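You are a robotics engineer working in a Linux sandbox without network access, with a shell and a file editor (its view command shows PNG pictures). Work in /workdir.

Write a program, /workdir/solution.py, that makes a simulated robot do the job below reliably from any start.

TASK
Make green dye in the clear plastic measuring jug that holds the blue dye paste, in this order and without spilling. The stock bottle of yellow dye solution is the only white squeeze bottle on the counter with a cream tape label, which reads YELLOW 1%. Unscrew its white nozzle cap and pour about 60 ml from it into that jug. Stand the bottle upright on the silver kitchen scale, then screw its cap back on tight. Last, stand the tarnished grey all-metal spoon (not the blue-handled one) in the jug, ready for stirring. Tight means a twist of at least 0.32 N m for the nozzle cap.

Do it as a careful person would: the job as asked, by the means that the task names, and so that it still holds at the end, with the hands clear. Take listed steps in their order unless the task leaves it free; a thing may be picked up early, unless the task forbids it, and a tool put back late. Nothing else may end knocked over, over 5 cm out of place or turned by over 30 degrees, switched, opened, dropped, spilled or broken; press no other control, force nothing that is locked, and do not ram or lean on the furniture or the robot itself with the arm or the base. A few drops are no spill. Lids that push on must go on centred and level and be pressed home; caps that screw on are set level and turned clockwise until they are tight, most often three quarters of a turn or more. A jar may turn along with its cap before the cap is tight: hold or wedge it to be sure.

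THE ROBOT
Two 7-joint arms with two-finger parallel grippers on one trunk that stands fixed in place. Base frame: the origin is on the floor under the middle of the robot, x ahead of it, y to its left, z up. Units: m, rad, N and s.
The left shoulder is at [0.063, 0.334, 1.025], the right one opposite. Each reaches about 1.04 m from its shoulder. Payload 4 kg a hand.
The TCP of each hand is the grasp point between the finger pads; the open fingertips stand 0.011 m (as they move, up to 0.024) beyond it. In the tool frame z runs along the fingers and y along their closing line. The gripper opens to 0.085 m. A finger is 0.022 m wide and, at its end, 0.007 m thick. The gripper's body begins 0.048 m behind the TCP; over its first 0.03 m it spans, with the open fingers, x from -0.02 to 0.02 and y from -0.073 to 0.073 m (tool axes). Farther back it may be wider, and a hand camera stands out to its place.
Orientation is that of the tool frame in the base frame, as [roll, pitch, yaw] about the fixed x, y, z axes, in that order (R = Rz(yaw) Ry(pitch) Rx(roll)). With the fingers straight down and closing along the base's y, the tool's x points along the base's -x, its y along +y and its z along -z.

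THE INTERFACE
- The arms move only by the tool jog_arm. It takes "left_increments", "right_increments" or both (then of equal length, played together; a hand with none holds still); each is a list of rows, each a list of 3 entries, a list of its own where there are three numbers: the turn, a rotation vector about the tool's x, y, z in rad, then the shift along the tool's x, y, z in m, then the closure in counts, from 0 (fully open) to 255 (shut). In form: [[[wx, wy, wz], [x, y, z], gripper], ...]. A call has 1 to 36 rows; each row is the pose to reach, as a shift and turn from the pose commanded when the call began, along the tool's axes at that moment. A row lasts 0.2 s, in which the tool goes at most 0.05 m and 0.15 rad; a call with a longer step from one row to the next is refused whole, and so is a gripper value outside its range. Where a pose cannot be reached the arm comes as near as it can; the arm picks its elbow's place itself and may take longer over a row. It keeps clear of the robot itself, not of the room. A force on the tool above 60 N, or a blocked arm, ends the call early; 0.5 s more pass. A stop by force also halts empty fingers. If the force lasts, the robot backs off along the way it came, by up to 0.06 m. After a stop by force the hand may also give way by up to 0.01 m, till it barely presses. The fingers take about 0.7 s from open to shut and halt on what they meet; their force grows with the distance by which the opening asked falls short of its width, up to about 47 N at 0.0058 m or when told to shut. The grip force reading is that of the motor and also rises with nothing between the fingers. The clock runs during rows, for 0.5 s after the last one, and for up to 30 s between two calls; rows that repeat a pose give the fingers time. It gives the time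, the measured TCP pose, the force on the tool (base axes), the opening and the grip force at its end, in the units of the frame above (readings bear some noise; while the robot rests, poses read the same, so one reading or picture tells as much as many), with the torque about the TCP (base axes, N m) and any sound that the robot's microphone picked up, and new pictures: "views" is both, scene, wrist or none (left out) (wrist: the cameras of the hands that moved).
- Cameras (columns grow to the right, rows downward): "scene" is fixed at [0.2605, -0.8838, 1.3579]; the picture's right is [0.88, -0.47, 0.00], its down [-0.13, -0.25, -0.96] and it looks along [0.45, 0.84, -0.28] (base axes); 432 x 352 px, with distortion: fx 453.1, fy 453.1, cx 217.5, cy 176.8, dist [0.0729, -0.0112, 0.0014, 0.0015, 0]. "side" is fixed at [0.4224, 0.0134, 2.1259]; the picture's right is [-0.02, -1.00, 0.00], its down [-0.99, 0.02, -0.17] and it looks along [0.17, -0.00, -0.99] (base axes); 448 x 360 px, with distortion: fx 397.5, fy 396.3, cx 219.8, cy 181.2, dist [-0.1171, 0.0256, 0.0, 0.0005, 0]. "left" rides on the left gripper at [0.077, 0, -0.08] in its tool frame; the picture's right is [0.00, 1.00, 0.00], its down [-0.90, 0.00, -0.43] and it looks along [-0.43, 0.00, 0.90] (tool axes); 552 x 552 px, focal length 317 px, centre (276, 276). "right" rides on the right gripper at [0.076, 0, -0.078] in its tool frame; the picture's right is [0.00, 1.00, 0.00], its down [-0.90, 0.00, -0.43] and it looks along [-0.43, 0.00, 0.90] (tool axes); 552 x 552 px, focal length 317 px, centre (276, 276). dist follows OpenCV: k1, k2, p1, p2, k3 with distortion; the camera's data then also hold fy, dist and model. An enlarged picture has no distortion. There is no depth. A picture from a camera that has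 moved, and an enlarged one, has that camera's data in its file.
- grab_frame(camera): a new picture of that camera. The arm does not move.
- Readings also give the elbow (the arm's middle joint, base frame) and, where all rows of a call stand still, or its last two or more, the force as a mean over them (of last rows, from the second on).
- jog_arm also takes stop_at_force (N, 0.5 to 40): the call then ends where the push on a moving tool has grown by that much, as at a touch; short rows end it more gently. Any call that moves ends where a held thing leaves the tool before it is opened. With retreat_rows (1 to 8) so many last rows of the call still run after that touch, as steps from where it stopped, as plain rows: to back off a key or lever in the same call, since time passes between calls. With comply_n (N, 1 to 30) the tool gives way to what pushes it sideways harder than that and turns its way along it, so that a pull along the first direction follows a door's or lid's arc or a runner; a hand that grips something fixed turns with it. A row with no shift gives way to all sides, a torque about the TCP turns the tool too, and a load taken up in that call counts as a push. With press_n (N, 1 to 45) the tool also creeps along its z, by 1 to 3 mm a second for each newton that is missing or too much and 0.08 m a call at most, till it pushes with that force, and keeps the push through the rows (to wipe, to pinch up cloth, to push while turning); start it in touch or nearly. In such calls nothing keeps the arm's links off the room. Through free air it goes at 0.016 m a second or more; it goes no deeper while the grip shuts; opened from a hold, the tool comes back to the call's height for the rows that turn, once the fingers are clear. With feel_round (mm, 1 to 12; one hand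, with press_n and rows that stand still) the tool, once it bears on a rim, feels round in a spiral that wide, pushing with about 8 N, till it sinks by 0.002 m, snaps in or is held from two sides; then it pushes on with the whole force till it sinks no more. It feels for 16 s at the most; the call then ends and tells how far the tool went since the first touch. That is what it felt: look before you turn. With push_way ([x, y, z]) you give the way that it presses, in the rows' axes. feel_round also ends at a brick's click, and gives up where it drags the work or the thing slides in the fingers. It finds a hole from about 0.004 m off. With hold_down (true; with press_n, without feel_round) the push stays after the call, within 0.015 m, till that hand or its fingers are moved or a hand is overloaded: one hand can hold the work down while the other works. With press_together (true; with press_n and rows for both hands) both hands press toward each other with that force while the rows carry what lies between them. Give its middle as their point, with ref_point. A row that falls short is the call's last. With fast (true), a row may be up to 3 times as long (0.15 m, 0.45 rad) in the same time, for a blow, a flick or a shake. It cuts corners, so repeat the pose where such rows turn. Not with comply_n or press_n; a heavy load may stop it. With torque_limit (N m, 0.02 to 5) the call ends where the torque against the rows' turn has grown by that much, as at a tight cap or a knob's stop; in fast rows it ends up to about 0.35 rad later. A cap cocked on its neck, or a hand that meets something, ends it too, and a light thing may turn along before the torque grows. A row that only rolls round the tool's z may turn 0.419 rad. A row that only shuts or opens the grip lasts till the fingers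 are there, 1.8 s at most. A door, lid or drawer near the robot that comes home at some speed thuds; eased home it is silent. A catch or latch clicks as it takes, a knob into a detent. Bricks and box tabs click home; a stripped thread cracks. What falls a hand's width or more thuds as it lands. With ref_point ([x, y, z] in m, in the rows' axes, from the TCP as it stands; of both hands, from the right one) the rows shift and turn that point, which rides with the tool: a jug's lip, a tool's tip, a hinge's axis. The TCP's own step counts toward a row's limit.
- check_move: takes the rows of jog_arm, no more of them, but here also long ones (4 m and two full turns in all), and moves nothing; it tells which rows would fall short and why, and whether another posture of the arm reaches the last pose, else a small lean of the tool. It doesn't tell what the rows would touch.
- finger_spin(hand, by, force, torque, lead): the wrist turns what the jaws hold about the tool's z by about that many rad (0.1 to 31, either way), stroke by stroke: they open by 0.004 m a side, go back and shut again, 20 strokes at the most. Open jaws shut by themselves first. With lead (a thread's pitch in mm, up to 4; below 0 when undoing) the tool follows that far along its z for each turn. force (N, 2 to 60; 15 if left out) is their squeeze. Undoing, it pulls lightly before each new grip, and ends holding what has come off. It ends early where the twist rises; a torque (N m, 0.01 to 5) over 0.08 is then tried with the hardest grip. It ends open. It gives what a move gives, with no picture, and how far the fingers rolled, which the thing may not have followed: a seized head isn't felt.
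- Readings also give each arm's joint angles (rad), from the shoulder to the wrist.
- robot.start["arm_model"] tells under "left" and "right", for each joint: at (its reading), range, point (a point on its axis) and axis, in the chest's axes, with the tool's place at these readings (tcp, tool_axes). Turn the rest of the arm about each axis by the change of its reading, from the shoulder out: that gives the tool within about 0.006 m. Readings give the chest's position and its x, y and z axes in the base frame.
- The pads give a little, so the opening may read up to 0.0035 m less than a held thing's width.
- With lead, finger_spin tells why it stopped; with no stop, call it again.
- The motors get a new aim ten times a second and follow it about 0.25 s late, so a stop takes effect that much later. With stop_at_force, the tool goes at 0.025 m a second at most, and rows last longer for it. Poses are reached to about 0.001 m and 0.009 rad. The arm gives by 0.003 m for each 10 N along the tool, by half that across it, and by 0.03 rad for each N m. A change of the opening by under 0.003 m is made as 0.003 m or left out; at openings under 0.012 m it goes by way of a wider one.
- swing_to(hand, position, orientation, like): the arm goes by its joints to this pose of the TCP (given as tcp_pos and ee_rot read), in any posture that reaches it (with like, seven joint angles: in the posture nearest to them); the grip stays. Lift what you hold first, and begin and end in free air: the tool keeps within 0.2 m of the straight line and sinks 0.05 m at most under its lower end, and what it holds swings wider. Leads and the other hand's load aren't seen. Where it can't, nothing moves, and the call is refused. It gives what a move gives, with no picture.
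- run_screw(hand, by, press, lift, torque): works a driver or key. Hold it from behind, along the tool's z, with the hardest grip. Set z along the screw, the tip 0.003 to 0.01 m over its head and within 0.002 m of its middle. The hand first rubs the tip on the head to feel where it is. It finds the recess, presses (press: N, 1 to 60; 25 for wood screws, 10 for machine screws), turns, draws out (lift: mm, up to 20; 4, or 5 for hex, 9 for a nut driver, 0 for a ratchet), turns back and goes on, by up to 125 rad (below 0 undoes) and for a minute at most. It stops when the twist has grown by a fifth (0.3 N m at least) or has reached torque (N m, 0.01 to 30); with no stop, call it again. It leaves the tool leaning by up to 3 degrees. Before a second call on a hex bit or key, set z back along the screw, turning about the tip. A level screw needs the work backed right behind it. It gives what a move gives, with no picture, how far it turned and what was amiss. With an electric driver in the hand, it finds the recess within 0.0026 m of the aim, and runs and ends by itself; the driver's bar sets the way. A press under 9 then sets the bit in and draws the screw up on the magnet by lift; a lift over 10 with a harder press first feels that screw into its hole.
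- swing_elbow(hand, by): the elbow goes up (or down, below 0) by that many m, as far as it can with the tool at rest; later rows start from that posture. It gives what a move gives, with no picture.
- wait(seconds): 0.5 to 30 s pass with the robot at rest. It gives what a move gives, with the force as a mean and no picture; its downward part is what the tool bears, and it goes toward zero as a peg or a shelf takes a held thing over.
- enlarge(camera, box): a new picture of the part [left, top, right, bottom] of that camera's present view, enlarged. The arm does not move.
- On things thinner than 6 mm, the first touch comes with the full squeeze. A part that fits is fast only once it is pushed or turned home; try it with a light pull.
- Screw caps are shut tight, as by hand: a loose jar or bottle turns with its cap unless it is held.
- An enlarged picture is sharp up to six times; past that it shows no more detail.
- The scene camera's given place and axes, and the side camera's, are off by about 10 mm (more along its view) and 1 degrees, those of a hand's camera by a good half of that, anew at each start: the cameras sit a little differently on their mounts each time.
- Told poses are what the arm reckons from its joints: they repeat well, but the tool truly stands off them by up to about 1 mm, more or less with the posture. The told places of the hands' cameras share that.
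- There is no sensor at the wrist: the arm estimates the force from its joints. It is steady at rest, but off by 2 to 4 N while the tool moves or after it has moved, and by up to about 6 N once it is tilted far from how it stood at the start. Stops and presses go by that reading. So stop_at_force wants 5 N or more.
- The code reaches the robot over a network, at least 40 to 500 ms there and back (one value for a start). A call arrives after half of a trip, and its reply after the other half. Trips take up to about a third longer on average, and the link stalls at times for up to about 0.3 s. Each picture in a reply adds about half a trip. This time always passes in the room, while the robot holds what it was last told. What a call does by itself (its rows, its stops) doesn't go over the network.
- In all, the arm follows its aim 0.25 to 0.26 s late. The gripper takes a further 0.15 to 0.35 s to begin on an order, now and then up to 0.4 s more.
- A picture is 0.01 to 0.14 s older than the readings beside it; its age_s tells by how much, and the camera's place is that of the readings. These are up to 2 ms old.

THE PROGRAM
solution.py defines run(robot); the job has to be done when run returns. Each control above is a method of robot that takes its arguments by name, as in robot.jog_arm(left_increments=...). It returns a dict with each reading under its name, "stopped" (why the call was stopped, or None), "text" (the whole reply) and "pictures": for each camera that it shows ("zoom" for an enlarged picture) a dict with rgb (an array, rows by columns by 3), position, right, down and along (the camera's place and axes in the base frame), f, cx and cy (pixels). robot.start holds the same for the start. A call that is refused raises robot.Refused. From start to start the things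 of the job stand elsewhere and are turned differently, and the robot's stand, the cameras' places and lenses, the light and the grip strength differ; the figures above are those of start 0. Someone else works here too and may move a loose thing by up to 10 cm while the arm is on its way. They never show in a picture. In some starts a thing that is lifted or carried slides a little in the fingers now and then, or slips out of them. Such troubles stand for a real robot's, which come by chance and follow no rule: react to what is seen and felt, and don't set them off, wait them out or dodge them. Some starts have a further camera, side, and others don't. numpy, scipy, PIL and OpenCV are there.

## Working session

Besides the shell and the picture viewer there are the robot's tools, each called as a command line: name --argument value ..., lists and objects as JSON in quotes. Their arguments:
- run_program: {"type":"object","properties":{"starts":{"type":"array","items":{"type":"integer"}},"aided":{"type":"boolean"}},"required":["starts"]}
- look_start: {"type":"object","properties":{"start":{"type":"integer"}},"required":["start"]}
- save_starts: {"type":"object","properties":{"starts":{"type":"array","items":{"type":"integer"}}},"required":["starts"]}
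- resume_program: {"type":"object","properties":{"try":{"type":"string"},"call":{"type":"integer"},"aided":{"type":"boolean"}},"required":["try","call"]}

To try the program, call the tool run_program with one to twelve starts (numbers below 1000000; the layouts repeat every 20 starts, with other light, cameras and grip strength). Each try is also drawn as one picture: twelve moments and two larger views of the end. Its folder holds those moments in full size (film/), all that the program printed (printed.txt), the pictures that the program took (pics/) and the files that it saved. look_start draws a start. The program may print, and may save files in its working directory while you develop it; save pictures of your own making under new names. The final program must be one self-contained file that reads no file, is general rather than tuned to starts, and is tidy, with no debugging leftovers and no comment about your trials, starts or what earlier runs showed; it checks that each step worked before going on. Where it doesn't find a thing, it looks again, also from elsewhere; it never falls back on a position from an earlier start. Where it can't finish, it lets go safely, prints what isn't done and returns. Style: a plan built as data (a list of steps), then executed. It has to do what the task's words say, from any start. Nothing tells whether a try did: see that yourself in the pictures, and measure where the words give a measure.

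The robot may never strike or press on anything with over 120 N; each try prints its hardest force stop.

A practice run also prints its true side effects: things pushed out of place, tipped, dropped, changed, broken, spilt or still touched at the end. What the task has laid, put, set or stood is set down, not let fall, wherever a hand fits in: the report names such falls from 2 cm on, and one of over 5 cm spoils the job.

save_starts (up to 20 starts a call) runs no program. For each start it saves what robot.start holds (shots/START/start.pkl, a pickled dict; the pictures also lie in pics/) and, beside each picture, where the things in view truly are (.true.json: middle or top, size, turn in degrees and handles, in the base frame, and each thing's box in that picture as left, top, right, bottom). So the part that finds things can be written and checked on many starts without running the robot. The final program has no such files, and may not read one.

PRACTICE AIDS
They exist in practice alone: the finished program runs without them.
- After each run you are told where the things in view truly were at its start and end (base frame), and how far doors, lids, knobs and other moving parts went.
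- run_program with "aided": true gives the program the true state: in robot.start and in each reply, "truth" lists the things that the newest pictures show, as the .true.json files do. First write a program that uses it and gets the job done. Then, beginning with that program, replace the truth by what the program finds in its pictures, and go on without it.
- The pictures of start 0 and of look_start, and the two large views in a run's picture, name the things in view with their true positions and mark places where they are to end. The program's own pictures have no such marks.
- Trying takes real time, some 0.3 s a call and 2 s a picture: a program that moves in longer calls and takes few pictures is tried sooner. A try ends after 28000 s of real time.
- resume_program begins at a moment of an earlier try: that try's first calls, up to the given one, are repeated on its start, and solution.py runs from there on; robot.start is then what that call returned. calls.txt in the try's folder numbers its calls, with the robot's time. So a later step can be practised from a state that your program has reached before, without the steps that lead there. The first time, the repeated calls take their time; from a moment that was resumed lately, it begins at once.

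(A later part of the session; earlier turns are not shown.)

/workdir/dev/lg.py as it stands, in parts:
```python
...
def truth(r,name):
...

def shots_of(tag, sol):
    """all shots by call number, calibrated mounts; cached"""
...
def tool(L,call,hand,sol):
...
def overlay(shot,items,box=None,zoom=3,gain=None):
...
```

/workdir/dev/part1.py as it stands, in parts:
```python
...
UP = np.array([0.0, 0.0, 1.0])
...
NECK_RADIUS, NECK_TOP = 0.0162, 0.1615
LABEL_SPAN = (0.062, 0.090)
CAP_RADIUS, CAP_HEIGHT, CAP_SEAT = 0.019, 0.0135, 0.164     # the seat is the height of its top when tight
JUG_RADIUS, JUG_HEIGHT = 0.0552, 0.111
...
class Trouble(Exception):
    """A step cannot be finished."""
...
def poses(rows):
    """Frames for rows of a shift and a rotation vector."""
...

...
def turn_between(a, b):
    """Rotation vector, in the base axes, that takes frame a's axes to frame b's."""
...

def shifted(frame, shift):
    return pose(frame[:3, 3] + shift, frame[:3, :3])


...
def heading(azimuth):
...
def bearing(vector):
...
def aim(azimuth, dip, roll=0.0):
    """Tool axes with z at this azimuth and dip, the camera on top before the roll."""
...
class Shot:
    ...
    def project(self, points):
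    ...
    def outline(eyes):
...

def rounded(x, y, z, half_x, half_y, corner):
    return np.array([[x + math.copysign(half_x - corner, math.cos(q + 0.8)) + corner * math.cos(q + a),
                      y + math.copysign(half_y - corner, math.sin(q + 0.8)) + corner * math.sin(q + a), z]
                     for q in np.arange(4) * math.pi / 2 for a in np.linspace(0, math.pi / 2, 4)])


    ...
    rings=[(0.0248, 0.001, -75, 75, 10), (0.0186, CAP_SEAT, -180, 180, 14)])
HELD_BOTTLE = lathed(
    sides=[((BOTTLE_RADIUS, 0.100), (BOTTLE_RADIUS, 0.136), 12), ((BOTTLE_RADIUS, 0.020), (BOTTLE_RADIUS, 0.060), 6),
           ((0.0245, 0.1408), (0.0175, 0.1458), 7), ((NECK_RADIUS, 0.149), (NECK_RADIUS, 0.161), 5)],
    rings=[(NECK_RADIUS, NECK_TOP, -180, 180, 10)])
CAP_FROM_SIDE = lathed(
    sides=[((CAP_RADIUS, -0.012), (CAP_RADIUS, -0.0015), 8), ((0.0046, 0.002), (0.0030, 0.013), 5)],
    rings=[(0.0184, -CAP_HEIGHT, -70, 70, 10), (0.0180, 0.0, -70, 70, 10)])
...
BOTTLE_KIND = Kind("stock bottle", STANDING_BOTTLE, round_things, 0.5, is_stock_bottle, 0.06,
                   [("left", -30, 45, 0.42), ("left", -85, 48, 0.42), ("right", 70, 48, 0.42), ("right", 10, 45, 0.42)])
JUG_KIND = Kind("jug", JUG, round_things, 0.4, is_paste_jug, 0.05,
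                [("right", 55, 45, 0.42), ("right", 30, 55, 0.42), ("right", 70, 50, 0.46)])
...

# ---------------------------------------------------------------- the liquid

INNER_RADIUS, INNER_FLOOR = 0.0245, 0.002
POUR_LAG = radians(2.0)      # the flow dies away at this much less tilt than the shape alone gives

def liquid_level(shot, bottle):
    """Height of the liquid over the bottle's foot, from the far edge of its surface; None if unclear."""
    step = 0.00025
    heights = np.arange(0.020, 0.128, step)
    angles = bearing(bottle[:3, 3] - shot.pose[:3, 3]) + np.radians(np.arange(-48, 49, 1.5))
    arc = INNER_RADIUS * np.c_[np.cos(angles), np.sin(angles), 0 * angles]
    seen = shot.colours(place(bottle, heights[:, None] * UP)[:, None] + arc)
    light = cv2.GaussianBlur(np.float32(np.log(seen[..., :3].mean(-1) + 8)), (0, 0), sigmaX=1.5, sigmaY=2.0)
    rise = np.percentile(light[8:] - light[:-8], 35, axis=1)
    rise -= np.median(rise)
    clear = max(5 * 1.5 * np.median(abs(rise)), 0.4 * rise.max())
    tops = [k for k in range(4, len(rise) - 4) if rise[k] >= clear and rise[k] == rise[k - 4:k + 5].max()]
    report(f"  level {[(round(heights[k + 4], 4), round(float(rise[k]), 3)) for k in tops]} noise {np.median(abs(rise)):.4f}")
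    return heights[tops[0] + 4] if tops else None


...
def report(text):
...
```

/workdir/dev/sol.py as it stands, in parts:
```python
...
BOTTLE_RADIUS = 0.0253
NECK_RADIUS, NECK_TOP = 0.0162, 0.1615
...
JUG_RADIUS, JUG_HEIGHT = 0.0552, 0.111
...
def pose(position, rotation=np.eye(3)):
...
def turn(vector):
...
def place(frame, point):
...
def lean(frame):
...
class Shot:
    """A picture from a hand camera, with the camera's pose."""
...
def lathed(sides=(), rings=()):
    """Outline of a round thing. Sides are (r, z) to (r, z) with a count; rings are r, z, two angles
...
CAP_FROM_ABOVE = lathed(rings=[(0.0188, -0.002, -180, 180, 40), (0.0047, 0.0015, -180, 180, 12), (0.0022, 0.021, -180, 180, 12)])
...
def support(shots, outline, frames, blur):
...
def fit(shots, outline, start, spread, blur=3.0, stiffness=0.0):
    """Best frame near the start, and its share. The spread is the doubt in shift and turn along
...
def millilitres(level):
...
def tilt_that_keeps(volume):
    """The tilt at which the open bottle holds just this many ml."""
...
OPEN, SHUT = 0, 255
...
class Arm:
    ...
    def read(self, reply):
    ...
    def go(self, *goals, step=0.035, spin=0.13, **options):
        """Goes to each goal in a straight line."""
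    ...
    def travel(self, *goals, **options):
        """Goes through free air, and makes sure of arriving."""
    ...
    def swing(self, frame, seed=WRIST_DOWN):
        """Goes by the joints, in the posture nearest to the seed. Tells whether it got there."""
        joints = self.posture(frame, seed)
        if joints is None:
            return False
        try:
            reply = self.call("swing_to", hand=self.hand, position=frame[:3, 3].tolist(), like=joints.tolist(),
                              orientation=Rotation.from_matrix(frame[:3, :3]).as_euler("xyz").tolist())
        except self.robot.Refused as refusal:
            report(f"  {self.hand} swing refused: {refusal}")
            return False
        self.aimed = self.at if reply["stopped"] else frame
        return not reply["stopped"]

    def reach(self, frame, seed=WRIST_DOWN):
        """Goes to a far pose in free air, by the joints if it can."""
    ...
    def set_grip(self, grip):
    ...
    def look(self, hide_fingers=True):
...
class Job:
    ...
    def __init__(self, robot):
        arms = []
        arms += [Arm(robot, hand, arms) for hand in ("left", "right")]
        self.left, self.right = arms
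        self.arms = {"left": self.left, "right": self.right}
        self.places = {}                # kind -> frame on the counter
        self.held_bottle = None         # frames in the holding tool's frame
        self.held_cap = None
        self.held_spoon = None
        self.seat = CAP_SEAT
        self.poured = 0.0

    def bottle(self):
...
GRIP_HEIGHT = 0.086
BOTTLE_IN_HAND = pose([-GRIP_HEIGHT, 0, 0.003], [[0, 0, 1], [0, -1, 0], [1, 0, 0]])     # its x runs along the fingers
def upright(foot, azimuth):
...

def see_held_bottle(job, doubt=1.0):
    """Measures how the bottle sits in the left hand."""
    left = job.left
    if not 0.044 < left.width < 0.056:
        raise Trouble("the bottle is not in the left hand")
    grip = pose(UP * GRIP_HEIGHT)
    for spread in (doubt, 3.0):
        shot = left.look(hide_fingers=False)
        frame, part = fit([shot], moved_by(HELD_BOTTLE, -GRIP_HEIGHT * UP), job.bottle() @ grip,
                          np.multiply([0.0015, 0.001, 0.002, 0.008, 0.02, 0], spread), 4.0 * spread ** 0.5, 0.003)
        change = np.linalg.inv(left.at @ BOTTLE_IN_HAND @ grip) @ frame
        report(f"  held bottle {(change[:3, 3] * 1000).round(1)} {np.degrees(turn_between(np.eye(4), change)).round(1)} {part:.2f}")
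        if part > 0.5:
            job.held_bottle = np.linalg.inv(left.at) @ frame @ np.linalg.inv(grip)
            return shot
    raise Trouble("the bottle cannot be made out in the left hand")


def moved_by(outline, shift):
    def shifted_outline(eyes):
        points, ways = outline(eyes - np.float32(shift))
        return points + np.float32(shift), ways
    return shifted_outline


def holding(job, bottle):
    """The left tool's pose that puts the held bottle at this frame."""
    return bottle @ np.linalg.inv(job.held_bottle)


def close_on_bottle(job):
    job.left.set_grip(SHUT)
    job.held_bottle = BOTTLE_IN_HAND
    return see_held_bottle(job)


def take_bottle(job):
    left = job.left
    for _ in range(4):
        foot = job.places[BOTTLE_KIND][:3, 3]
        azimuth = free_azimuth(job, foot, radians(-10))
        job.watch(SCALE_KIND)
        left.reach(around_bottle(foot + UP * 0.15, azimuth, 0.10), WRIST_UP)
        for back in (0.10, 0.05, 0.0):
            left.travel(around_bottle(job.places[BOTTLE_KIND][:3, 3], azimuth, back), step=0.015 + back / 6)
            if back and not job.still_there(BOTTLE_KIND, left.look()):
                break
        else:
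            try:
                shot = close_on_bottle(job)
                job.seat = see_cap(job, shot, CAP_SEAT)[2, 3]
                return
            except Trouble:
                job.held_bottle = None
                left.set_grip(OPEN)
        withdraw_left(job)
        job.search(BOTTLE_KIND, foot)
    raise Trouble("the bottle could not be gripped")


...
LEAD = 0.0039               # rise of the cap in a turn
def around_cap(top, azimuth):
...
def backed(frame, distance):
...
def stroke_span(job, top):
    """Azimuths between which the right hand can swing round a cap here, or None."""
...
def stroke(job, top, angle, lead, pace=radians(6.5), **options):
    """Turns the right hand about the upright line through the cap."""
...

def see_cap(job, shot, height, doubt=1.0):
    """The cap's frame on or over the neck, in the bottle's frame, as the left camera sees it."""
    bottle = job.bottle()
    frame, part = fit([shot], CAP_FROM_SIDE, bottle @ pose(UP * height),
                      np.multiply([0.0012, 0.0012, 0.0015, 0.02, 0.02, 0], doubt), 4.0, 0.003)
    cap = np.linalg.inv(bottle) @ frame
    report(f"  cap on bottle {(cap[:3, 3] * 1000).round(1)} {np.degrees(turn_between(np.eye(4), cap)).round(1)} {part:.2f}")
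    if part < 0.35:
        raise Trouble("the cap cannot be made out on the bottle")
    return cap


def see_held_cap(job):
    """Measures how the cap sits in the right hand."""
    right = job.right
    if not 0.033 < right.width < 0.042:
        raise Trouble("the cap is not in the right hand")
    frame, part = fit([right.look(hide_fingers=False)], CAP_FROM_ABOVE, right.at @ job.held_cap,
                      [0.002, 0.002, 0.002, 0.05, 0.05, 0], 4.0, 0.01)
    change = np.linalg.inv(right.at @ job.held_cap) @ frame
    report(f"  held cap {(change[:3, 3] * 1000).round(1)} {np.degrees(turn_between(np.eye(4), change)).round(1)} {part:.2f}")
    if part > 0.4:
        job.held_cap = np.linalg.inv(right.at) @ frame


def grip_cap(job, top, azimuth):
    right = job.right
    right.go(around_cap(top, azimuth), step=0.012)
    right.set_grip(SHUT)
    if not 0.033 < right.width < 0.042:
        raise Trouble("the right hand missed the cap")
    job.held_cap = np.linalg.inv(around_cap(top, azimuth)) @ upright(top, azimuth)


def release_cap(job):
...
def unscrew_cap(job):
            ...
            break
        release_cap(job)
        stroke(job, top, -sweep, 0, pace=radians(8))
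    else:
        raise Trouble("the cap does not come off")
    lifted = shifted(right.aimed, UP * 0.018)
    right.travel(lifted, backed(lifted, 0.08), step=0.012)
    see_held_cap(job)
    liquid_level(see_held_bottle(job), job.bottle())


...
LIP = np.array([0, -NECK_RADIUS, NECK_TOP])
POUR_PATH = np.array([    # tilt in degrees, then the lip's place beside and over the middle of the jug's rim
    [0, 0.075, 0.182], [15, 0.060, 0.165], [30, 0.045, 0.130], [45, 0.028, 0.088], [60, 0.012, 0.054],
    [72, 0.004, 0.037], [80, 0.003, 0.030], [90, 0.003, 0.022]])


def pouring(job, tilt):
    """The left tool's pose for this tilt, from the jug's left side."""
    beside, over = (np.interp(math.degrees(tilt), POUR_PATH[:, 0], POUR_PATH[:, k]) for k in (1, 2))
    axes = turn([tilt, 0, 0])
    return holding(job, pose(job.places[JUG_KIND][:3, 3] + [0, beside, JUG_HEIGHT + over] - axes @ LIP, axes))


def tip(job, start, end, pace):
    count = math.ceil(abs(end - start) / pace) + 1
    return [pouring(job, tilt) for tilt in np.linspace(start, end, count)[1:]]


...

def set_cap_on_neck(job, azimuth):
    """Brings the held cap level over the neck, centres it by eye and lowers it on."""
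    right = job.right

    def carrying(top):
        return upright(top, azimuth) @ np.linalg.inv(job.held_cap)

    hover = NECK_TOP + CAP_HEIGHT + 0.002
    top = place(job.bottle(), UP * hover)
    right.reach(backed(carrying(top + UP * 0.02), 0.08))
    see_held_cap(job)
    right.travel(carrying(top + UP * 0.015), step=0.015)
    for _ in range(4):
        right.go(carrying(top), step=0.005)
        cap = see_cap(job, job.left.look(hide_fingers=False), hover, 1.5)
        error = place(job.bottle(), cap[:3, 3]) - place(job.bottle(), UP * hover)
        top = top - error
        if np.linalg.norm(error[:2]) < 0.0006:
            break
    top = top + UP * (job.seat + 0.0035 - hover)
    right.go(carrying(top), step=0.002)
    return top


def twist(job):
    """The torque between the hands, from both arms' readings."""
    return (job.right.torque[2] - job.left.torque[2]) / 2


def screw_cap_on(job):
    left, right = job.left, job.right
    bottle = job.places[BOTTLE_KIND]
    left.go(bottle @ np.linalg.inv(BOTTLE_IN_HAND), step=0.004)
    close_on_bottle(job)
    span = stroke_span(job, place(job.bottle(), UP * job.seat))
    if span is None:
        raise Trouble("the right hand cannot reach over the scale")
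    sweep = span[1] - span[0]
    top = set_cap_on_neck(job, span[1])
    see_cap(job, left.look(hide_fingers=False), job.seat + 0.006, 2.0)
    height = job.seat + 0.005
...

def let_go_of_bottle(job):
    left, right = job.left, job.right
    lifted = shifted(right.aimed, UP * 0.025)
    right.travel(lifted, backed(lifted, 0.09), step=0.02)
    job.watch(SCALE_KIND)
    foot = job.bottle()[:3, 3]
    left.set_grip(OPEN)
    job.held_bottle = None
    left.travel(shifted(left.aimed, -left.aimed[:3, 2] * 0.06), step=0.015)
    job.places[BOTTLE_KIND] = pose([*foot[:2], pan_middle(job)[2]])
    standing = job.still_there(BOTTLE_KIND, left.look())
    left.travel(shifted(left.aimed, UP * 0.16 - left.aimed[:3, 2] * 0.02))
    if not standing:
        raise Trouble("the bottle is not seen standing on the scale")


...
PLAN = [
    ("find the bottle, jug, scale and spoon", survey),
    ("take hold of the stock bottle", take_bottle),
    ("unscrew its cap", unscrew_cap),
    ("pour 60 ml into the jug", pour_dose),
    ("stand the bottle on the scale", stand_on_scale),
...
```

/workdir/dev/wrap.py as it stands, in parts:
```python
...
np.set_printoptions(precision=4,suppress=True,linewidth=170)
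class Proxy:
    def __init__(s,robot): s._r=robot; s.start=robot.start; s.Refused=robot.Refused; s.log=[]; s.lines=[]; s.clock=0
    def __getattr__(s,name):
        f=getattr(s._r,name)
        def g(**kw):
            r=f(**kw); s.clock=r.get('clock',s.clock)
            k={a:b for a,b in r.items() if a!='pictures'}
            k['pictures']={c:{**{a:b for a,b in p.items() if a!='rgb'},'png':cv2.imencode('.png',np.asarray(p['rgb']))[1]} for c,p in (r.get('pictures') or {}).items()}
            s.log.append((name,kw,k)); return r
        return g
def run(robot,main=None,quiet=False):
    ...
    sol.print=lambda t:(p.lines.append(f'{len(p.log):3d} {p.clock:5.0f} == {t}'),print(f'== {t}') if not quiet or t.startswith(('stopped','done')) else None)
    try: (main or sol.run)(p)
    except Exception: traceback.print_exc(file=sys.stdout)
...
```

```bash
cd /workdir; cat > /tmp/c.py <<'E'
import sys; sys.path.insert(0,'/workdir/dev')
from lg import *
from sol import *
# hand points in tool frame at w=.05
pts=[]
def seg(a,b,hx):
    for t in np.linspace(0,1,8):
        y,z=np.array(a)*(1-t)+np.array(b)*t
        for x in np.linspace(-hx,hx,5):
            for s in (-1,1): pts.append([x,s*y,z])
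seg((.033,.021),(.036,-.015),.011); seg((.036,-.015),(.058,-.026),.0135); seg((.058,-.026),(.069,-.075),.0135); seg((.069,-.075),(.04,-.09),.0135)
seg((.045,-.02),(.02,-.075),.0195)
for z in np.linspace(-.07,-.2,10):
    for a in np.linspace(0,6.28,16): pts.append([.04*np.cos(a),.045*np.sin(a),z])
cam=[[x,y,z] for x in (.055,.1) for y in (-.022,0,.022) for z in (-.075,-.11)]
H=np.array(pts+cam)
B=np.array([[r*np.cos(a),r*np.sin(a),z] for r,z in [(.0253,z) for z in np.linspace(0,.141,15)]+[(.0177,.148),(.0162,.1615)] for a in np.linspace(0,6.28,24)])
J=[[r*np.cos(a),r*np.sin(a),z] for r,z in [(.0566,.1124),(.0538,.1124),(.054,.10),(.052,.085),(.05,.07)] for a in np.linspace(0,6.28,120)]
J+=[[r*np.cos(radians(31))+w*.5,r*np.sin(radians(31))-w*.86,z] for r in np.linspace(.055,.092,8) for z in (.105,.09) for w in (-.01,0,.01)]
J=np.array(J)
from scipy.spatial import cKDTree
K=cKDTree(J)
def clear(t,dx,beside,over):
    A=turn([radians(t),0,0]); b=pose(np.array([dx,beside,JUG_HEIGHT+over])-A@LIP,A); T=b@np.linalg.inv(BOTTLE_IN_HAND)
    return K.query(place(T,H))[0].min()*1000,K.query(place(b,B))[0].min()*1000
print('old')
for t,b,o in POUR_PATH: print(t,np.round(clear(t,0,b,o),1))
print('005',[np.round(clear(t,0,np.interp(t,[0,30,60,72],[0.099,0.06,0.02,0.012]),np.interp(t,[0,30,60,72,90],[0.2065,0.19,0.16,0.145,0.135])-.111),1) for t in (45,60,65,72,80,84)])
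for dx in (0,-.008,-.012):
  for b in (.008,.012,.016):
    print(dx,b,[np.round(clear(t,dx,b,o)).tolist() for t,o in ((66,.044),(72,.037),(80,.03),(88,.024))])
P=np.array([[0,.085,.182],[15,.07,.165],[30,.055,.132],[45,.04,.093],[60,.024,.058],[72,.013,.039],[80,.010,.030],[90,.010,.024]])
for t in range(0,91,5): print(t,np.round(clear(t,-.010,*[np.interp(t,P[:,0],P[:,k]) for k in (1,2)]),1))
for lv in (.07,.08,.09,.1): v=millilitres(lv); print(lv,v,np.degrees([tilt_that_keeps(v),tilt_that_keeps(v-60)]))
E
python3 /tmp/c.py
```

```text
old
0.0 [83.5 21.3]
15.0 [64.6 36.9]
30.0 [30.6 45.4]
45.0 [ 4.8 32. ]
60.0 [ 0.6 14.8]
72.0 [3.4 8.6]
80.0 [ 5.1 10.3]
90.0 [10.2 11.6]
005 [array([ 7.5, 24. ]), array([ 5.9, 14.7]), array([ 7.1, 12. ]), array([6.9, 8.4]), array([12.6, 11.2]), array([14.8, 12.7])]
0 0.008 [[3.0, 10.0], [5.0, 10.0], [9.0, 11.0], [13.0, 12.0]]
0 0.012 [[6.0, 12.0], [8.0, 11.0], [13.0, 12.0], [16.0, 12.0]]
0 0.016 [[7.0, 14.0], [11.0, 12.0], [16.0, 13.0], [20.0, 12.0]]
-0.008 0.008 [[3.0, 10.0], [7.0, 11.0], [12.0, 11.0], [15.0, 12.0]]
-0.008 0.012 [[7.0, 13.0], [11.0, 11.0], [16.0, 12.0], [19.0, 12.0]]
-0.008 0.016 [[10.0, 14.0], [14.0, 13.0], [19.0, 13.0], [22.0, 12.0]]
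-0.012 0.008 [[3.0, 11.0], [8.0, 11.0], [12.0, 11.0], [16.0, 12.0]]
-0.012 0.012 [[7.0, 13.0], [11.0, 12.0], [16.0, 12.0], [20.0, 12.0]]
-0.012 0.016 [[11.0, 14.0], [15.0, 13.0], [20.0, 13.0], [24.0, 12.0]]
0 [86.  27.6]
5 [78.6 32. ]
10 [72.2 39.1]
15 [66.8 46.9]
20 [55.9 51.6]
25 [45.7 54.6]
30 [37.1 55.5]
35 [29.3 53.6]
40 [24.8 50. ]
45 [19.5 44.8]
50 [13.8 38.7]
55 [11.9 31.8]
60 [10.9 24.6]
65 [10.3 20. ]
70 [11.3 15.5]
75 [13.1 12.8]
80 [13.9 11.4]
85 [16.4 13. ]
90 [18.3 13.7]
0.07 128.2303873415746 [80.78   86.4426]
0.08 147.08779724474732 [78.9972 84.6196]
0.09 165.94520714792006 [77.1219 82.8514]
0.1 184.8026170510928 [74.9584 81.0995]
```

```bash
cd /workdir; cat > /tmp/o.py <<'E'
import sys; sys.path.insert(0,'/workdir/dev')
from lg import *
import sol
from sol import *
L,M,G=shots_of('014',sol)
h,p=G[91]; s=Shot(p,h,M[h],False); T=tool(L,91,'right',sol)
NECK=lathed(rings=[(0.0148,NECK_TOP,-180,180,36),(BOTTLE_RADIUS,0.139,-180,180,36)])
f,part=fit([s],NECK,pose([0.736,-0.348,0.918]),[.002,.002,0,0,0,0],3.0); print(f[:3,3],part)
for z in (NECK_TOP,0.148,.139):
    R=np.arange(.012,.028,.0002); w=np.array([support([s],lathed(rings=[(r,z,-180,180,60)]),f[None],0.5)[0] for r in R])
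    print(z,[(round(R[i]*1000,1),round(float(w[i]),2)) for i in range(1,len(R)-1) if w[i]==w[i-1:i+2].max()])
cap0=T@np.linalg.inv(around_cap(np.zeros(3),0))
c,part=fit([s],CAP_FROM_ABOVE,cap0,[0.002, 0.002, 0.002, 0.05, 0.05, 0], 4.0, 0.01); print(c[:3,3],part,np.degrees(lean(c)))
a=overlay(s,[(NECK,f),(CAP_FROM_ABOVE,c)],(220,235,370,415),4)
h,p=G[32]; s=Shot(p,h,M[h],False)
c,part=fit([s],CAP_FROM_ABOVE,pose([.744,-.222,1.064]),[0.002, 0.002, 0, 0, 0, 0], 3.0, 0.01); print(c[:3,3],part)
b=overlay(s,[(CAP_FROM_ABOVE,c)],(220,235,370,415),4)
cv2.imwrite('/tmp/a.png',np.hstack([a,b]))
E
python3 /tmp/o.py | sed 's/np.float64//g'
```

```text
[ 0.7361 -0.3489  0.918 ] 0.8333333333333334
0.1615 [((14.4), 1.91), ((23.6), 1.48)]
0.148 [((14.8), 2.17), ((18.2), 0.18), ((24.4), 2.37)]
0.139 [((14.8), 2.16), ((19.4), 0.17), ((25.2), 2.52)]
[ 0.7078 -0.3792  1.1829] 0.9375 0.2264326028139379
[ 0.7442 -0.2243  1.064 ] 0.703125
```

View /tmp/a.png

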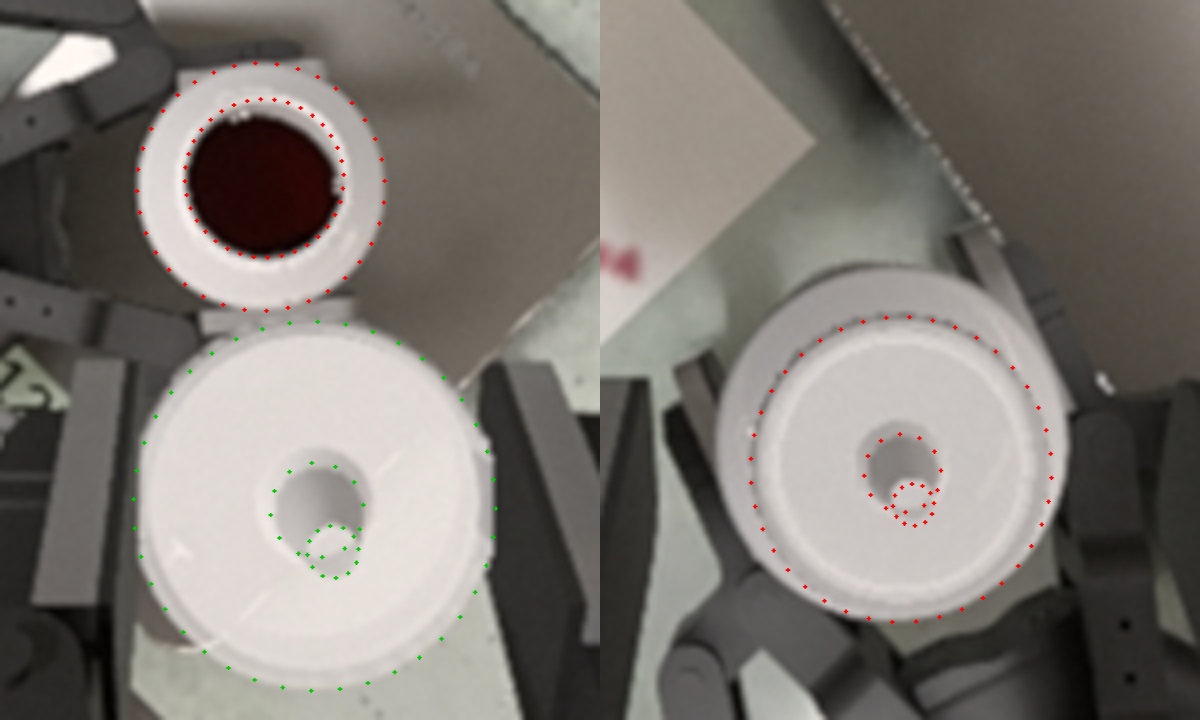

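```bash
cd /workdir; python3 - <<'E'
s=open('dev/part1.py').read()
a=s.index("HELD_BOTTLE = lathed("); b=s.index("CAP_FROM_SIDE = ")
s=s[:a]+'''HELD_BOTTLE = lathed(
    sides=[((BOTTLE_RADIUS, 0.100), (BOTTLE_RADIUS, 0.136), 12), ((BOTTLE_RADIUS, 0.020), (BOTTLE_RADIUS, 0.060), 6),
           ((0.0240, 0.1423), (0.0180, 0.1458), 6), ((NECK_RADIUS, 0.151), (NECK_RADIUS, 0.161), 4)],
    rings=[(NECK_RADIUS, NECK_TOP, -80, 80, 8), (0.0177, 0.1484, -75, 75, 8)])
OPEN_NECK = lathed(rings=[(0.0145, NECK_TOP, -110, 110, 24), (BOTTLE_RADIUS, 0.139, -180, 180, 36)])
'''+s[b:]
open('dev/part1.py','w').write(s)
E
cat dev/part1.py dev/part2.py > dev/sol.py
cat > /tmp/o.py <<'E'
import sys; sys.path.insert(0,'/workdir/dev')
from lg import *
import sol
from sol import *
L,M,G=shots_of('014',sol)
ims=[]
for c in (29,59,66,68,74,79,81,89,94,96,100,102,106,112,118,124,130):
    h,p=G[c]; s=Shot(p,h,M[h],False); T=tool(L,c,'left',sol)
    grip=pose(UP*GRIP_HEIGHT)
    f,part=fit([s],moved_by(HELD_BOTTLE,-GRIP_HEIGHT*UP),T@BOTTLE_IN_HAND@grip,[0.0015,0.001,0.002,0.008,0.02,0],4.0,0.003)
    ch=np.linalg.inv(T@BOTTLE_IN_HAND@grip)@f; f=f@np.linalg.inv(grip)
    H=np.arange(.160,.185,.0002); w=support([s],CAP_FROM_SIDE,f@poses([[0,0,z,0,0,0] for z in H]),1.0)
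    pk=sorted([(round(float(w[i]),2),round(float(H[i])*1000,1)) for i in range(1,len(H)-1) if w[i]==w[max(0,i-2):i+3].max()])[::-1][:3]
    t=truth(L[c-1][2],'nozzle cap')
    print(c,(ch[:3,3]*1000).round(1),np.degrees(turn_between(np.eye(4),ch)).round(2),round(part,2),pk,t and t['centre'][2],liquid_level(s,f) if c in(29,59,66,74,79,89,106,130) else '')
    if c in (29,102,112,130): ims.append(overlay(s,[(HELD_BOTTLE,f),(CAP_FROM_SIDE,f@pose(UP*pk[0][1]/1000))],(180,45,420,245),3))
cv2.imwrite('/tmp/a.png',np.vstack([np.hstack(ims[:2]),np.hstack(ims[2:])]))
E
python3 /tmp/o.py | sed 's/np.float64//g'
```

```text
  level [((0.0885), 0.052), ((0.124), 0.089)] noise 0.0014
29 [-0.6 -1.6 -0.8] [ 0.52 -0.51 -0.  ] 0.76 [(1.12, 164.4), (1.07, 163.6), (0.73, 162.0)] 1.068 0.08850000000000006
  level [((0.0885), 0.053), ((0.124), 0.093)] noise 0.0016
59 [-0.7 -1.4 -1.1] [ 0.31 -0.5   0.  ] 0.82 [(0.32, 174.8), (0.26, 161.4), (0.22, 171.6)] 1.167 0.08850000000000006
  level [((0.0888), 0.053), ((0.1243), 0.098)] noise 0.0015
66 [-0.5 -1.7 -1.1] [ 0.33 -0.3  -0.  ] 0.79 [(0.45, 161.4), (0.32, 174.8), (0.23, 163.4)] 1.136 0.08875000000000006
68 [-0.7 -1.5  0.1] [ 0.3  -0.25  0.  ] 0.9 [(0.43, 161.6), (0.17, 167.2), (0.17, 163.2)] 1.136 
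  level [((0.0595), 0.054), ((0.1243), 0.102)] noise 0.0018
74 [-0.5 -1.6 -0.8] [ 0.21 -0.22  0.  ] 0.81 [(0.45, 161.4), (0.32, 174.8), (0.21, 163.6)] 1.136 0.05950000000000004
  level [((0.059), 0.043), ((0.124), 0.085)] noise 0.0015
79 [ 0.1 -1.3  0.2] [ 0.18 -0.53 -0.  ] 0.81 [(0.45, 161.6), (0.36, 163.4), (0.35, 178.0)] 1.148 0.05900000000000004
81 [-0.2 -0.9 -0.6] [ 0.22 -0.48 -0.  ] 0.81 [(0.32, 161.8), (0.31, 163.4), (0.29, 170.8)] 1.148 
  level [((0.1243), 0.09)] noise 0.0019
89 [ 0.3 -1.  -0.8] [ 0.64 -0.52 -0.  ] 0.79 [(0.32, 183.4), (0.3, 175.2), (0.24, 161.8)] 1.148 0.1242500000000001
94 [ 0.3 -1.  -0.8] [ 0.58 -0.55 -0.  ] 0.83 [(0.55, 181.0), (0.37, 167.6), (0.34, 175.2)] 1.103 
96 [ 0.2 -1.  -0.9] [ 0.59 -0.54  0.  ] 0.83 [(0.76, 178.0), (0.51, 176.2), (0.51, 175.2)] 1.099 
100 [ 0.4 -1.1 -0.9] [ 0.59 -0.59  0.  ] 0.83 [(0.58, 178.6), (0.41, 175.2), (0.23, 176.2)] 1.1 
102 [ 0.2 -1.  -0.9] [ 0.67 -0.61 -0.  ] 0.79 [(0.53, 169.4), (0.48, 167.6), (0.37, 183.8)] 1.091 
  level [((0.1243), 0.095)] noise 0.0015
106 [ 0.2 -1.  -1. ] [ 0.52 -0.61 -0.  ] 0.76 [(0.47, 168.4), (0.47, 167.4), (0.4, 162.2)] 1.09 0.1242500000000001
112 [ 0.3 -0.9 -0.9] [ 0.49 -0.58  0.  ] 0.79 [(0.52, 167.4), (0.48, 163.4), (0.41, 162.0)] 1.089 
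118 [ 0.1 -1.  -0.9] [ 0.4  -0.47  0.  ] 0.74 [(0.54, 166.4), (0.51, 163.4), (0.49, 162.0)] 1.088 
124 [ 0.2 -1.  -1. ] [ 0.38 -0.38 -0.  ] 0.79 [(0.61, 163.4), (0.59, 162.2), (0.44, 165.4)] 1.087 
  level [((0.1243), 0.093)] noise 0.0015
130 [ 0.2 -1.1 -0.9] [ 0.37 -0.63  0.  ] 0.72 [(0.49, 162.2), (0.44, 163.6), (0.43, 161.4)] 1.086 0.1242500000000001
```

View /tmp/a.png

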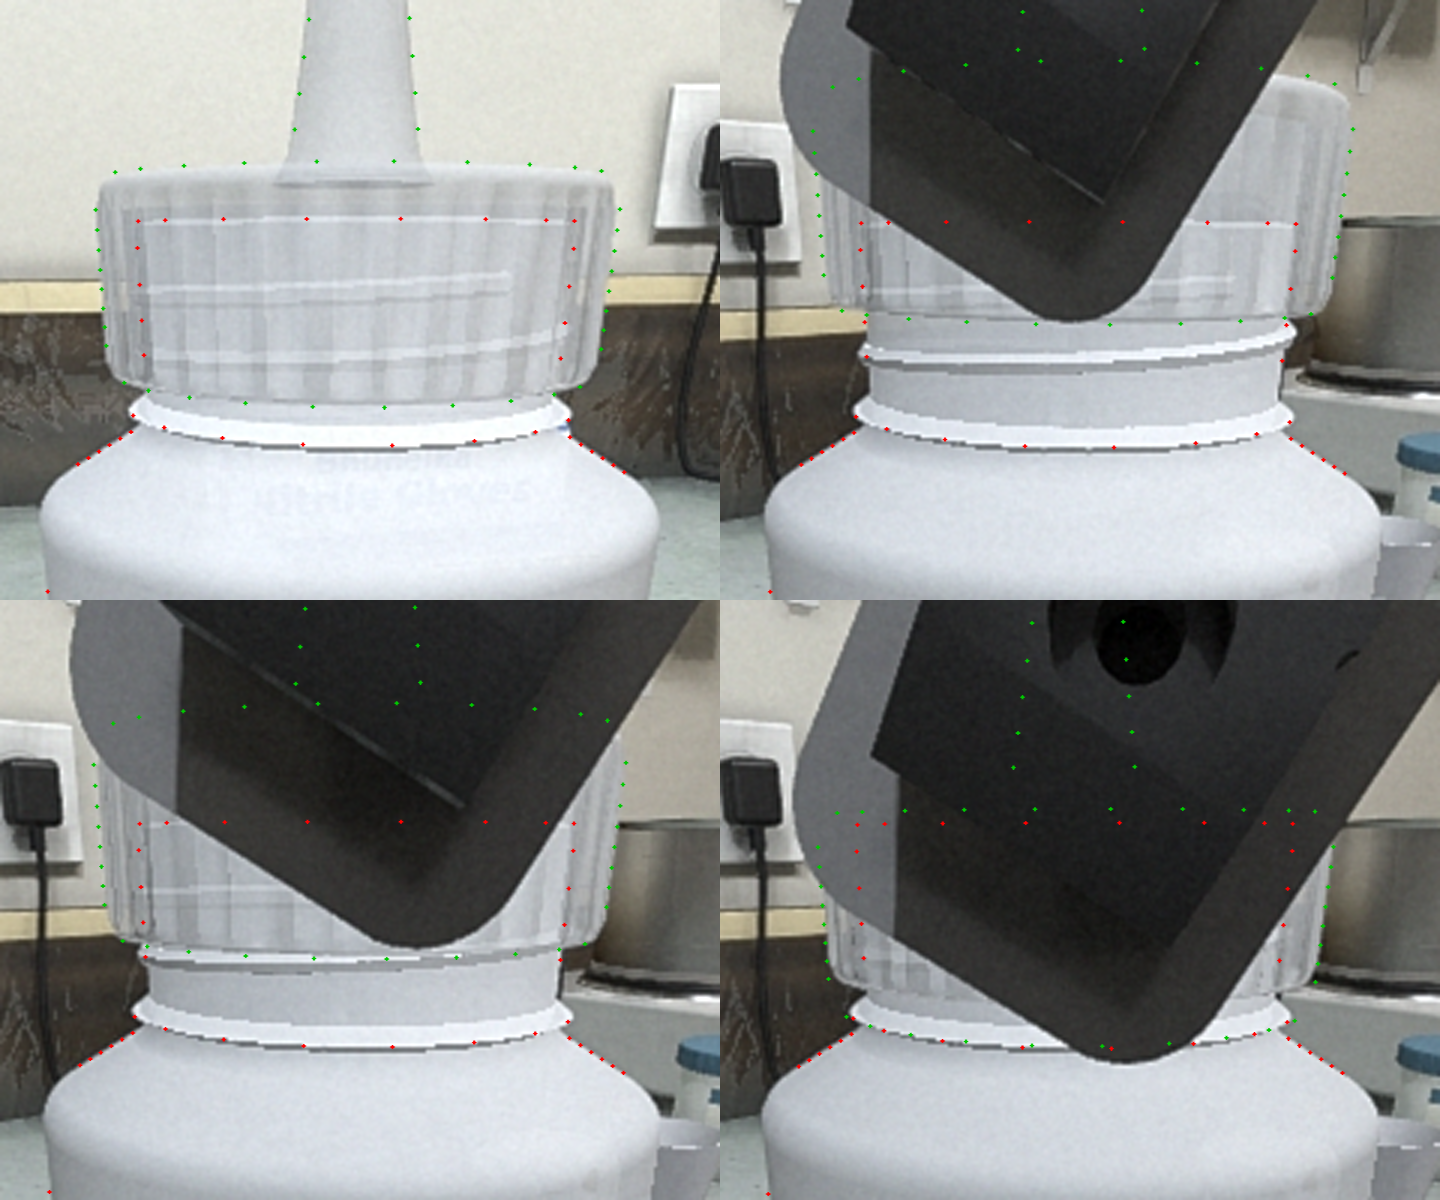

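```bash
cd /workdir
cp /tmp/c.py dev/clear.py
python3 - <<'E'
def sub(s,a,b,new):
    i=s.index(a); j=s.index(b,i); return s[:i]+new+s[j:]
def rep(s,a,b):
    assert s.count(a)==1,(a,s.count(a)); return s.replace(a,b)
s=open('dev/part1.py').read()
s=rep(s,'def shifted(frame, shift):','''def roll_pitch_yaw(frame):
    yaw = math.atan2(frame[1, 0], frame[0, 0])
    rest = turn(-UP * yaw) @ frame[:3, :3]
    return [math.atan2(-rest[1, 2], rest[1, 1]), math.atan2(-rest[2, 0], rest[0, 0]), yaw]


def shifted(frame, shift):''')
s=rep(s,'np.arange(0.020, 0.128, step)','np.arange(0.020, 0.117, step)')
s=rep(s,'POUR_LAG = radians(2.0) ','POUR_LAG = radians(2.4) ')
s=rep(s,'def rounded(x, y','''def moved_by(outline, shift):
    def shifted_outline(eyes):
        points, ways = outline(eyes - np.float32(shift))
        return points + np.float32(shift), ways
    return shifted_outline


def rounded(x, y''')
s=rep(s,'''# ---------------------------------------------------------------- the liquid
''','''def cap_gap(shot, bottle):
    """How far the cap stands above its seat, seen from the side; None if no cap shows."""
    gaps = np.arange(-0.0004, 0.016, 0.0002)
    worth = support([shot], CAP_FROM_SIDE, bottle @ poses([[0, 0, CAP_SEAT + gap, 0, 0, 0] for gap in gaps]), 1.0)
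    report(f"  cap gap {gaps[np.argmax(worth)] * 1000:.1f} {worth.max():.2f}")
    return float(gaps[np.argmax(worth)]) if worth.max() > 0.3 else None


# ---------------------------------------------------------------- the liquid
''')
s=rep(s,"[(round(heights[k + 4], 4), round(float(rise[k]), 3)) for k in tops]","[(round(float(heights[k + 4]), 4), round(float(rise[k]), 3)) for k in tops]")
open('dev/part1.py','w').write(s)

s=open('dev/part2.py').read()
s=rep(s,'orientation=Rotation.from_matrix(frame[:3, :3]).as_euler("xyz").tolist())','orientation=roll_pitch_yaw(frame))')
s=rep(s,"        self.seat = CAP_SEAT\n","        self.sight_error = 0.0          # how much too high the left camera sees the held bottle\n")
s=sub(s,'def see_held_bottle','def holding(','''def see_held_bottle(job):
    """Measures how the bottle sits in the left hand. Gives the picture and the bottle as seen in it."""
    left = job.left
    if not 0.044 < left.width < 0.056:
        raise Trouble("the bottle is not in the left hand")
    grip = pose(UP * GRIP_HEIGHT)
    for doubt in (1.0, 3.0):
        shot = left.look(hide_fingers=False)
        seen, part = fit([shot], moved_by(HELD_BOTTLE, -grip[:3, 3]), job.bottle() @ grip,
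                         np.multiply([0.0015, 0.001, 0.002, 0.008, 0.02, 0], doubt), 4.0 * doubt ** 0.5, 0.003)
        change = np.linalg.inv(left.at @ BOTTLE_IN_HAND @ grip) @ seen
        report(f"  held bottle {(change[:3, 3] * 1000).round(1)} {np.degrees(turn_between(np.eye(4), change)).round(1)} {part:.2f}")
        if part > 0.5:
            swung = turn_between(np.eye(4), change) * [0, 1, 0]      # the flat pads let it swing one way only
            change = pose(change[:3, 3] - UP * job.sight_error, turn(swung))
            job.held_bottle = BOTTLE_IN_HAND @ grip @ change @ np.linalg.inv(grip)
            return shot, seen @ np.linalg.inv(grip)
    raise Trouble("the bottle cannot be made out in the left hand")


''')
s=sub(s,'def close_on_bottle','def take_bottle','''def close_on_bottle(job):
    """Grips the standing bottle, whose height is known, and so learns the camera's error."""
    job.left.set_grip(SHUT)
    job.held_bottle, job.sight_error = BOTTLE_IN_HAND, 0.0
    see_held_bottle(job)
    job.sight_error = job.bottle()[2, 3] - job.places[BOTTLE_KIND][2, 3]
    job.held_bottle = job.held_bottle @ pose(-UP * job.sight_error)


''')
s=rep(s,'''                shot = close_on_bottle(job)
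                job.seat = see_cap(job, shot, CAP_SEAT)[2, 3]
''','''                close_on_bottle(job)
''')
s=sub(s,'def see_cap(','def grip_cap','''def see_held_cap(job):
    """Measures how the cap sits in the right hand. Gives the picture."""
    right = job.right
    if not 0.033 < right.width < 0.042:
        raise Trouble("the cap is not in the right hand")
    shot = right.look(hide_fingers=False)
    frame, part = fit([shot], CAP_FROM_ABOVE, right.at @ job.held_cap, [0.002, 0.002, 0.002, 0.05, 0.05, 0], 4.0, 0.01)
    change = np.linalg.inv(right.at @ job.held_cap) @ frame
    report(f"  held cap {(change[:3, 3] * 1000).round(1)} {np.degrees(turn_between(np.eye(4), change)).round(1)} {part:.2f}")
    if part > 0.4:
        job.held_cap = np.linalg.inv(right.at) @ frame
    return shot


''')
s=s.replace("job.seat","CAP_SEAT")
s=rep(s,"    liquid_level(see_held_bottle(job), job.bottle())\n","")
s=rep(s,"liquid_level(see_held_bottle(job), job.bottle())","liquid_level(*see_held_bottle(job))")
s=sub(s,"POUR_PATH = ","def tip(",'''POUR_PATH = np.array([    # tilt in degrees, then the lip's place beside and over the middle of the jug's rim
    [0, 0.085, 0.182], [15, 0.070, 0.165], [30, 0.055, 0.132], [45, 0.041, 0.094], [60, 0.027, 0.059],
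    [72, 0.015, 0.040], [80, 0.011, 0.031], [90, 0.010, 0.024]])


def pouring(job, tilt):
    """The left tool's pose for this tilt, from the jug's left side, with the lower finger outside the rim."""
    beside, over = (np.interp(math.degrees(tilt), POUR_PATH[:, 0], POUR_PATH[:, k]) for k in (1, 2))
    axes = turn([tilt, 0, 0])
    return holding(job, pose(job.places[JUG_KIND][:3, 3] + [-0.010, beside, JUG_HEIGHT + over] - axes @ LIP, axes))


''')
s=sub(s,"def set_cap_on_neck","def let_go_of_bottle",'''def set_cap_on_neck(job, azimuth):
    """Sees the cap and the neck in one picture, and lowers the cap on level. Gives the cap's seat."""
    right = job.right

    def carrying(height):
        return upright(seat + UP * height, azimuth) @ np.linalg.inv(job.held_cap)

    seat = place(job.bottle(), UP * CAP_SEAT)
    right.reach(backed(carrying(0.03), 0.08))
    for _ in range(3):
        right.travel(shifted(carrying(0.045), -0.046 * heading(azimuth)), step=0.015)
        neck, part = fit([see_held_cap(job)], OPEN_NECK, job.bottle(), [0.002, 0.002, 0, 0, 0, 0], 3.0, 0.003)
        report(f"  neck {((place(neck, UP * CAP_SEAT) - seat) * 1000).round(1)} {part:.2f}")
        if part > 0.4:
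            seat = place(neck, UP * CAP_SEAT)
        right.travel(carrying(0.045), carrying(0.016), step=0.01)
        miss = (right.aimed[:3, 3] - right.at[:3, 3]) * [1, 1, 0]
        right.go(shifted(carrying(0.0035), miss), step=0.002)
        report(f"  miss {(miss * 1000).round(1)} held up {((right.at - right.aimed)[:3, 3] * 1000).round(1)} {right.force}")
        stroke(job, seat, -radians(45), LEAD)
        gap = cap_gap(*see_held_bottle(job))
        report(f"  held up {((right.at - right.aimed)[:3, 3] * 1000).round(1)} {right.force}")
        if gap is not None and gap < 0.0085:
            return seat
        stroke(job, seat, radians(45), LEAD)
        right.travel(carrying(0.045), step=0.01)
    raise Trouble("the cap does not go onto the neck")


def twist(job):
    """The torque between the hands, from both arms' readings."""
    return (job.right.torque[2] - job.left.torque[2]) / 2


def screw_cap_on(job):
    left, right = job.left, job.right
    left.go(job.places[BOTTLE_KIND] @ np.linalg.inv(BOTTLE_IN_HAND), step=0.004)
    close_on_bottle(job)
    span = stroke_span(job, place(job.bottle(), UP * CAP_SEAT))
    if span is None:
        raise Trouble("the right hand cannot reach over the scale")
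    seat = set_cap_on_neck(job, span[1])
    gap = 0.005
    for count in range(16):
        slack = twist(job)
        stopped = stroke(job, seat, span[0] - bearing(right.aimed[:3, 2]), LEAD, radians(6.5 if gap > 0.0016 else 3.5),
                         torque_limit=0.6)
        torque = twist(job) - slack
        report(f"  stroke {count} twist {torque:.2f} slack {slack:.2f} force {right.force} {stopped}")
        gap = cap_gap(*see_held_bottle(job)) or 0.0
        release_cap(job)
        if torque > 0.5 and gap < 0.0012:
            return
        stroke(job, seat, span[1] - bearing(right.aimed[:3, 2]), 0, pace=radians(8))
        grip_cap(job, seat + UP * np.clip(gap, 0.0015, 0.004), span[1])
    raise Trouble("the cap does not come tight")


''')
open('dev/part2.py','w').write(s)

s=open('dev/wrap.py').read()
s=s.replace("    try: (main or sol.run)(p)",'''    def peek(job):
        c=job.right.look(); u=c.project(sol.place(job.places[sol.SCALE_KIND],[-0.103,0,0.018])); u=np.clip(u,50,500)
        p.enlarge(camera='right',box=[int(u[0]-45),int(u[1]-45),int(u[0]+45),int(u[1]+45)])
    if PEEK and not any(w=='peek' for w,_ in sol.PLAN): sol.PLAN.insert([f for _,f in sol.PLAN].index(sol.let_go_of_bottle)+1,('peek',peek))
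    try: (main or sol.run)(p)''').replace("class Proxy","PEEK=True\nclass Proxy")
open('dev/wrap.py','w').write(s)
E
cat dev/part1.py dev/part2.py > dev/sol.py; python3 -c "
import sys; sys.path.insert(0,'dev'); import sol,wrap,numpy as np
from scipy.spatial.transform import Rotation as R
for A in [sol.aim(.3,0),sol.aim(1,1,2),sol.aim(-.5,0,0)]:
    print(abs(R.from_euler('xyz',sol.roll_pitch_yaw(A)).as_matrix()-A).max())
"; python3 -m pyflakes dev/sol.py 2>/dev/null
```

```text
2.220446049250313e-16
3.3306690738754696e-16
1.3877787807814457e-16
```

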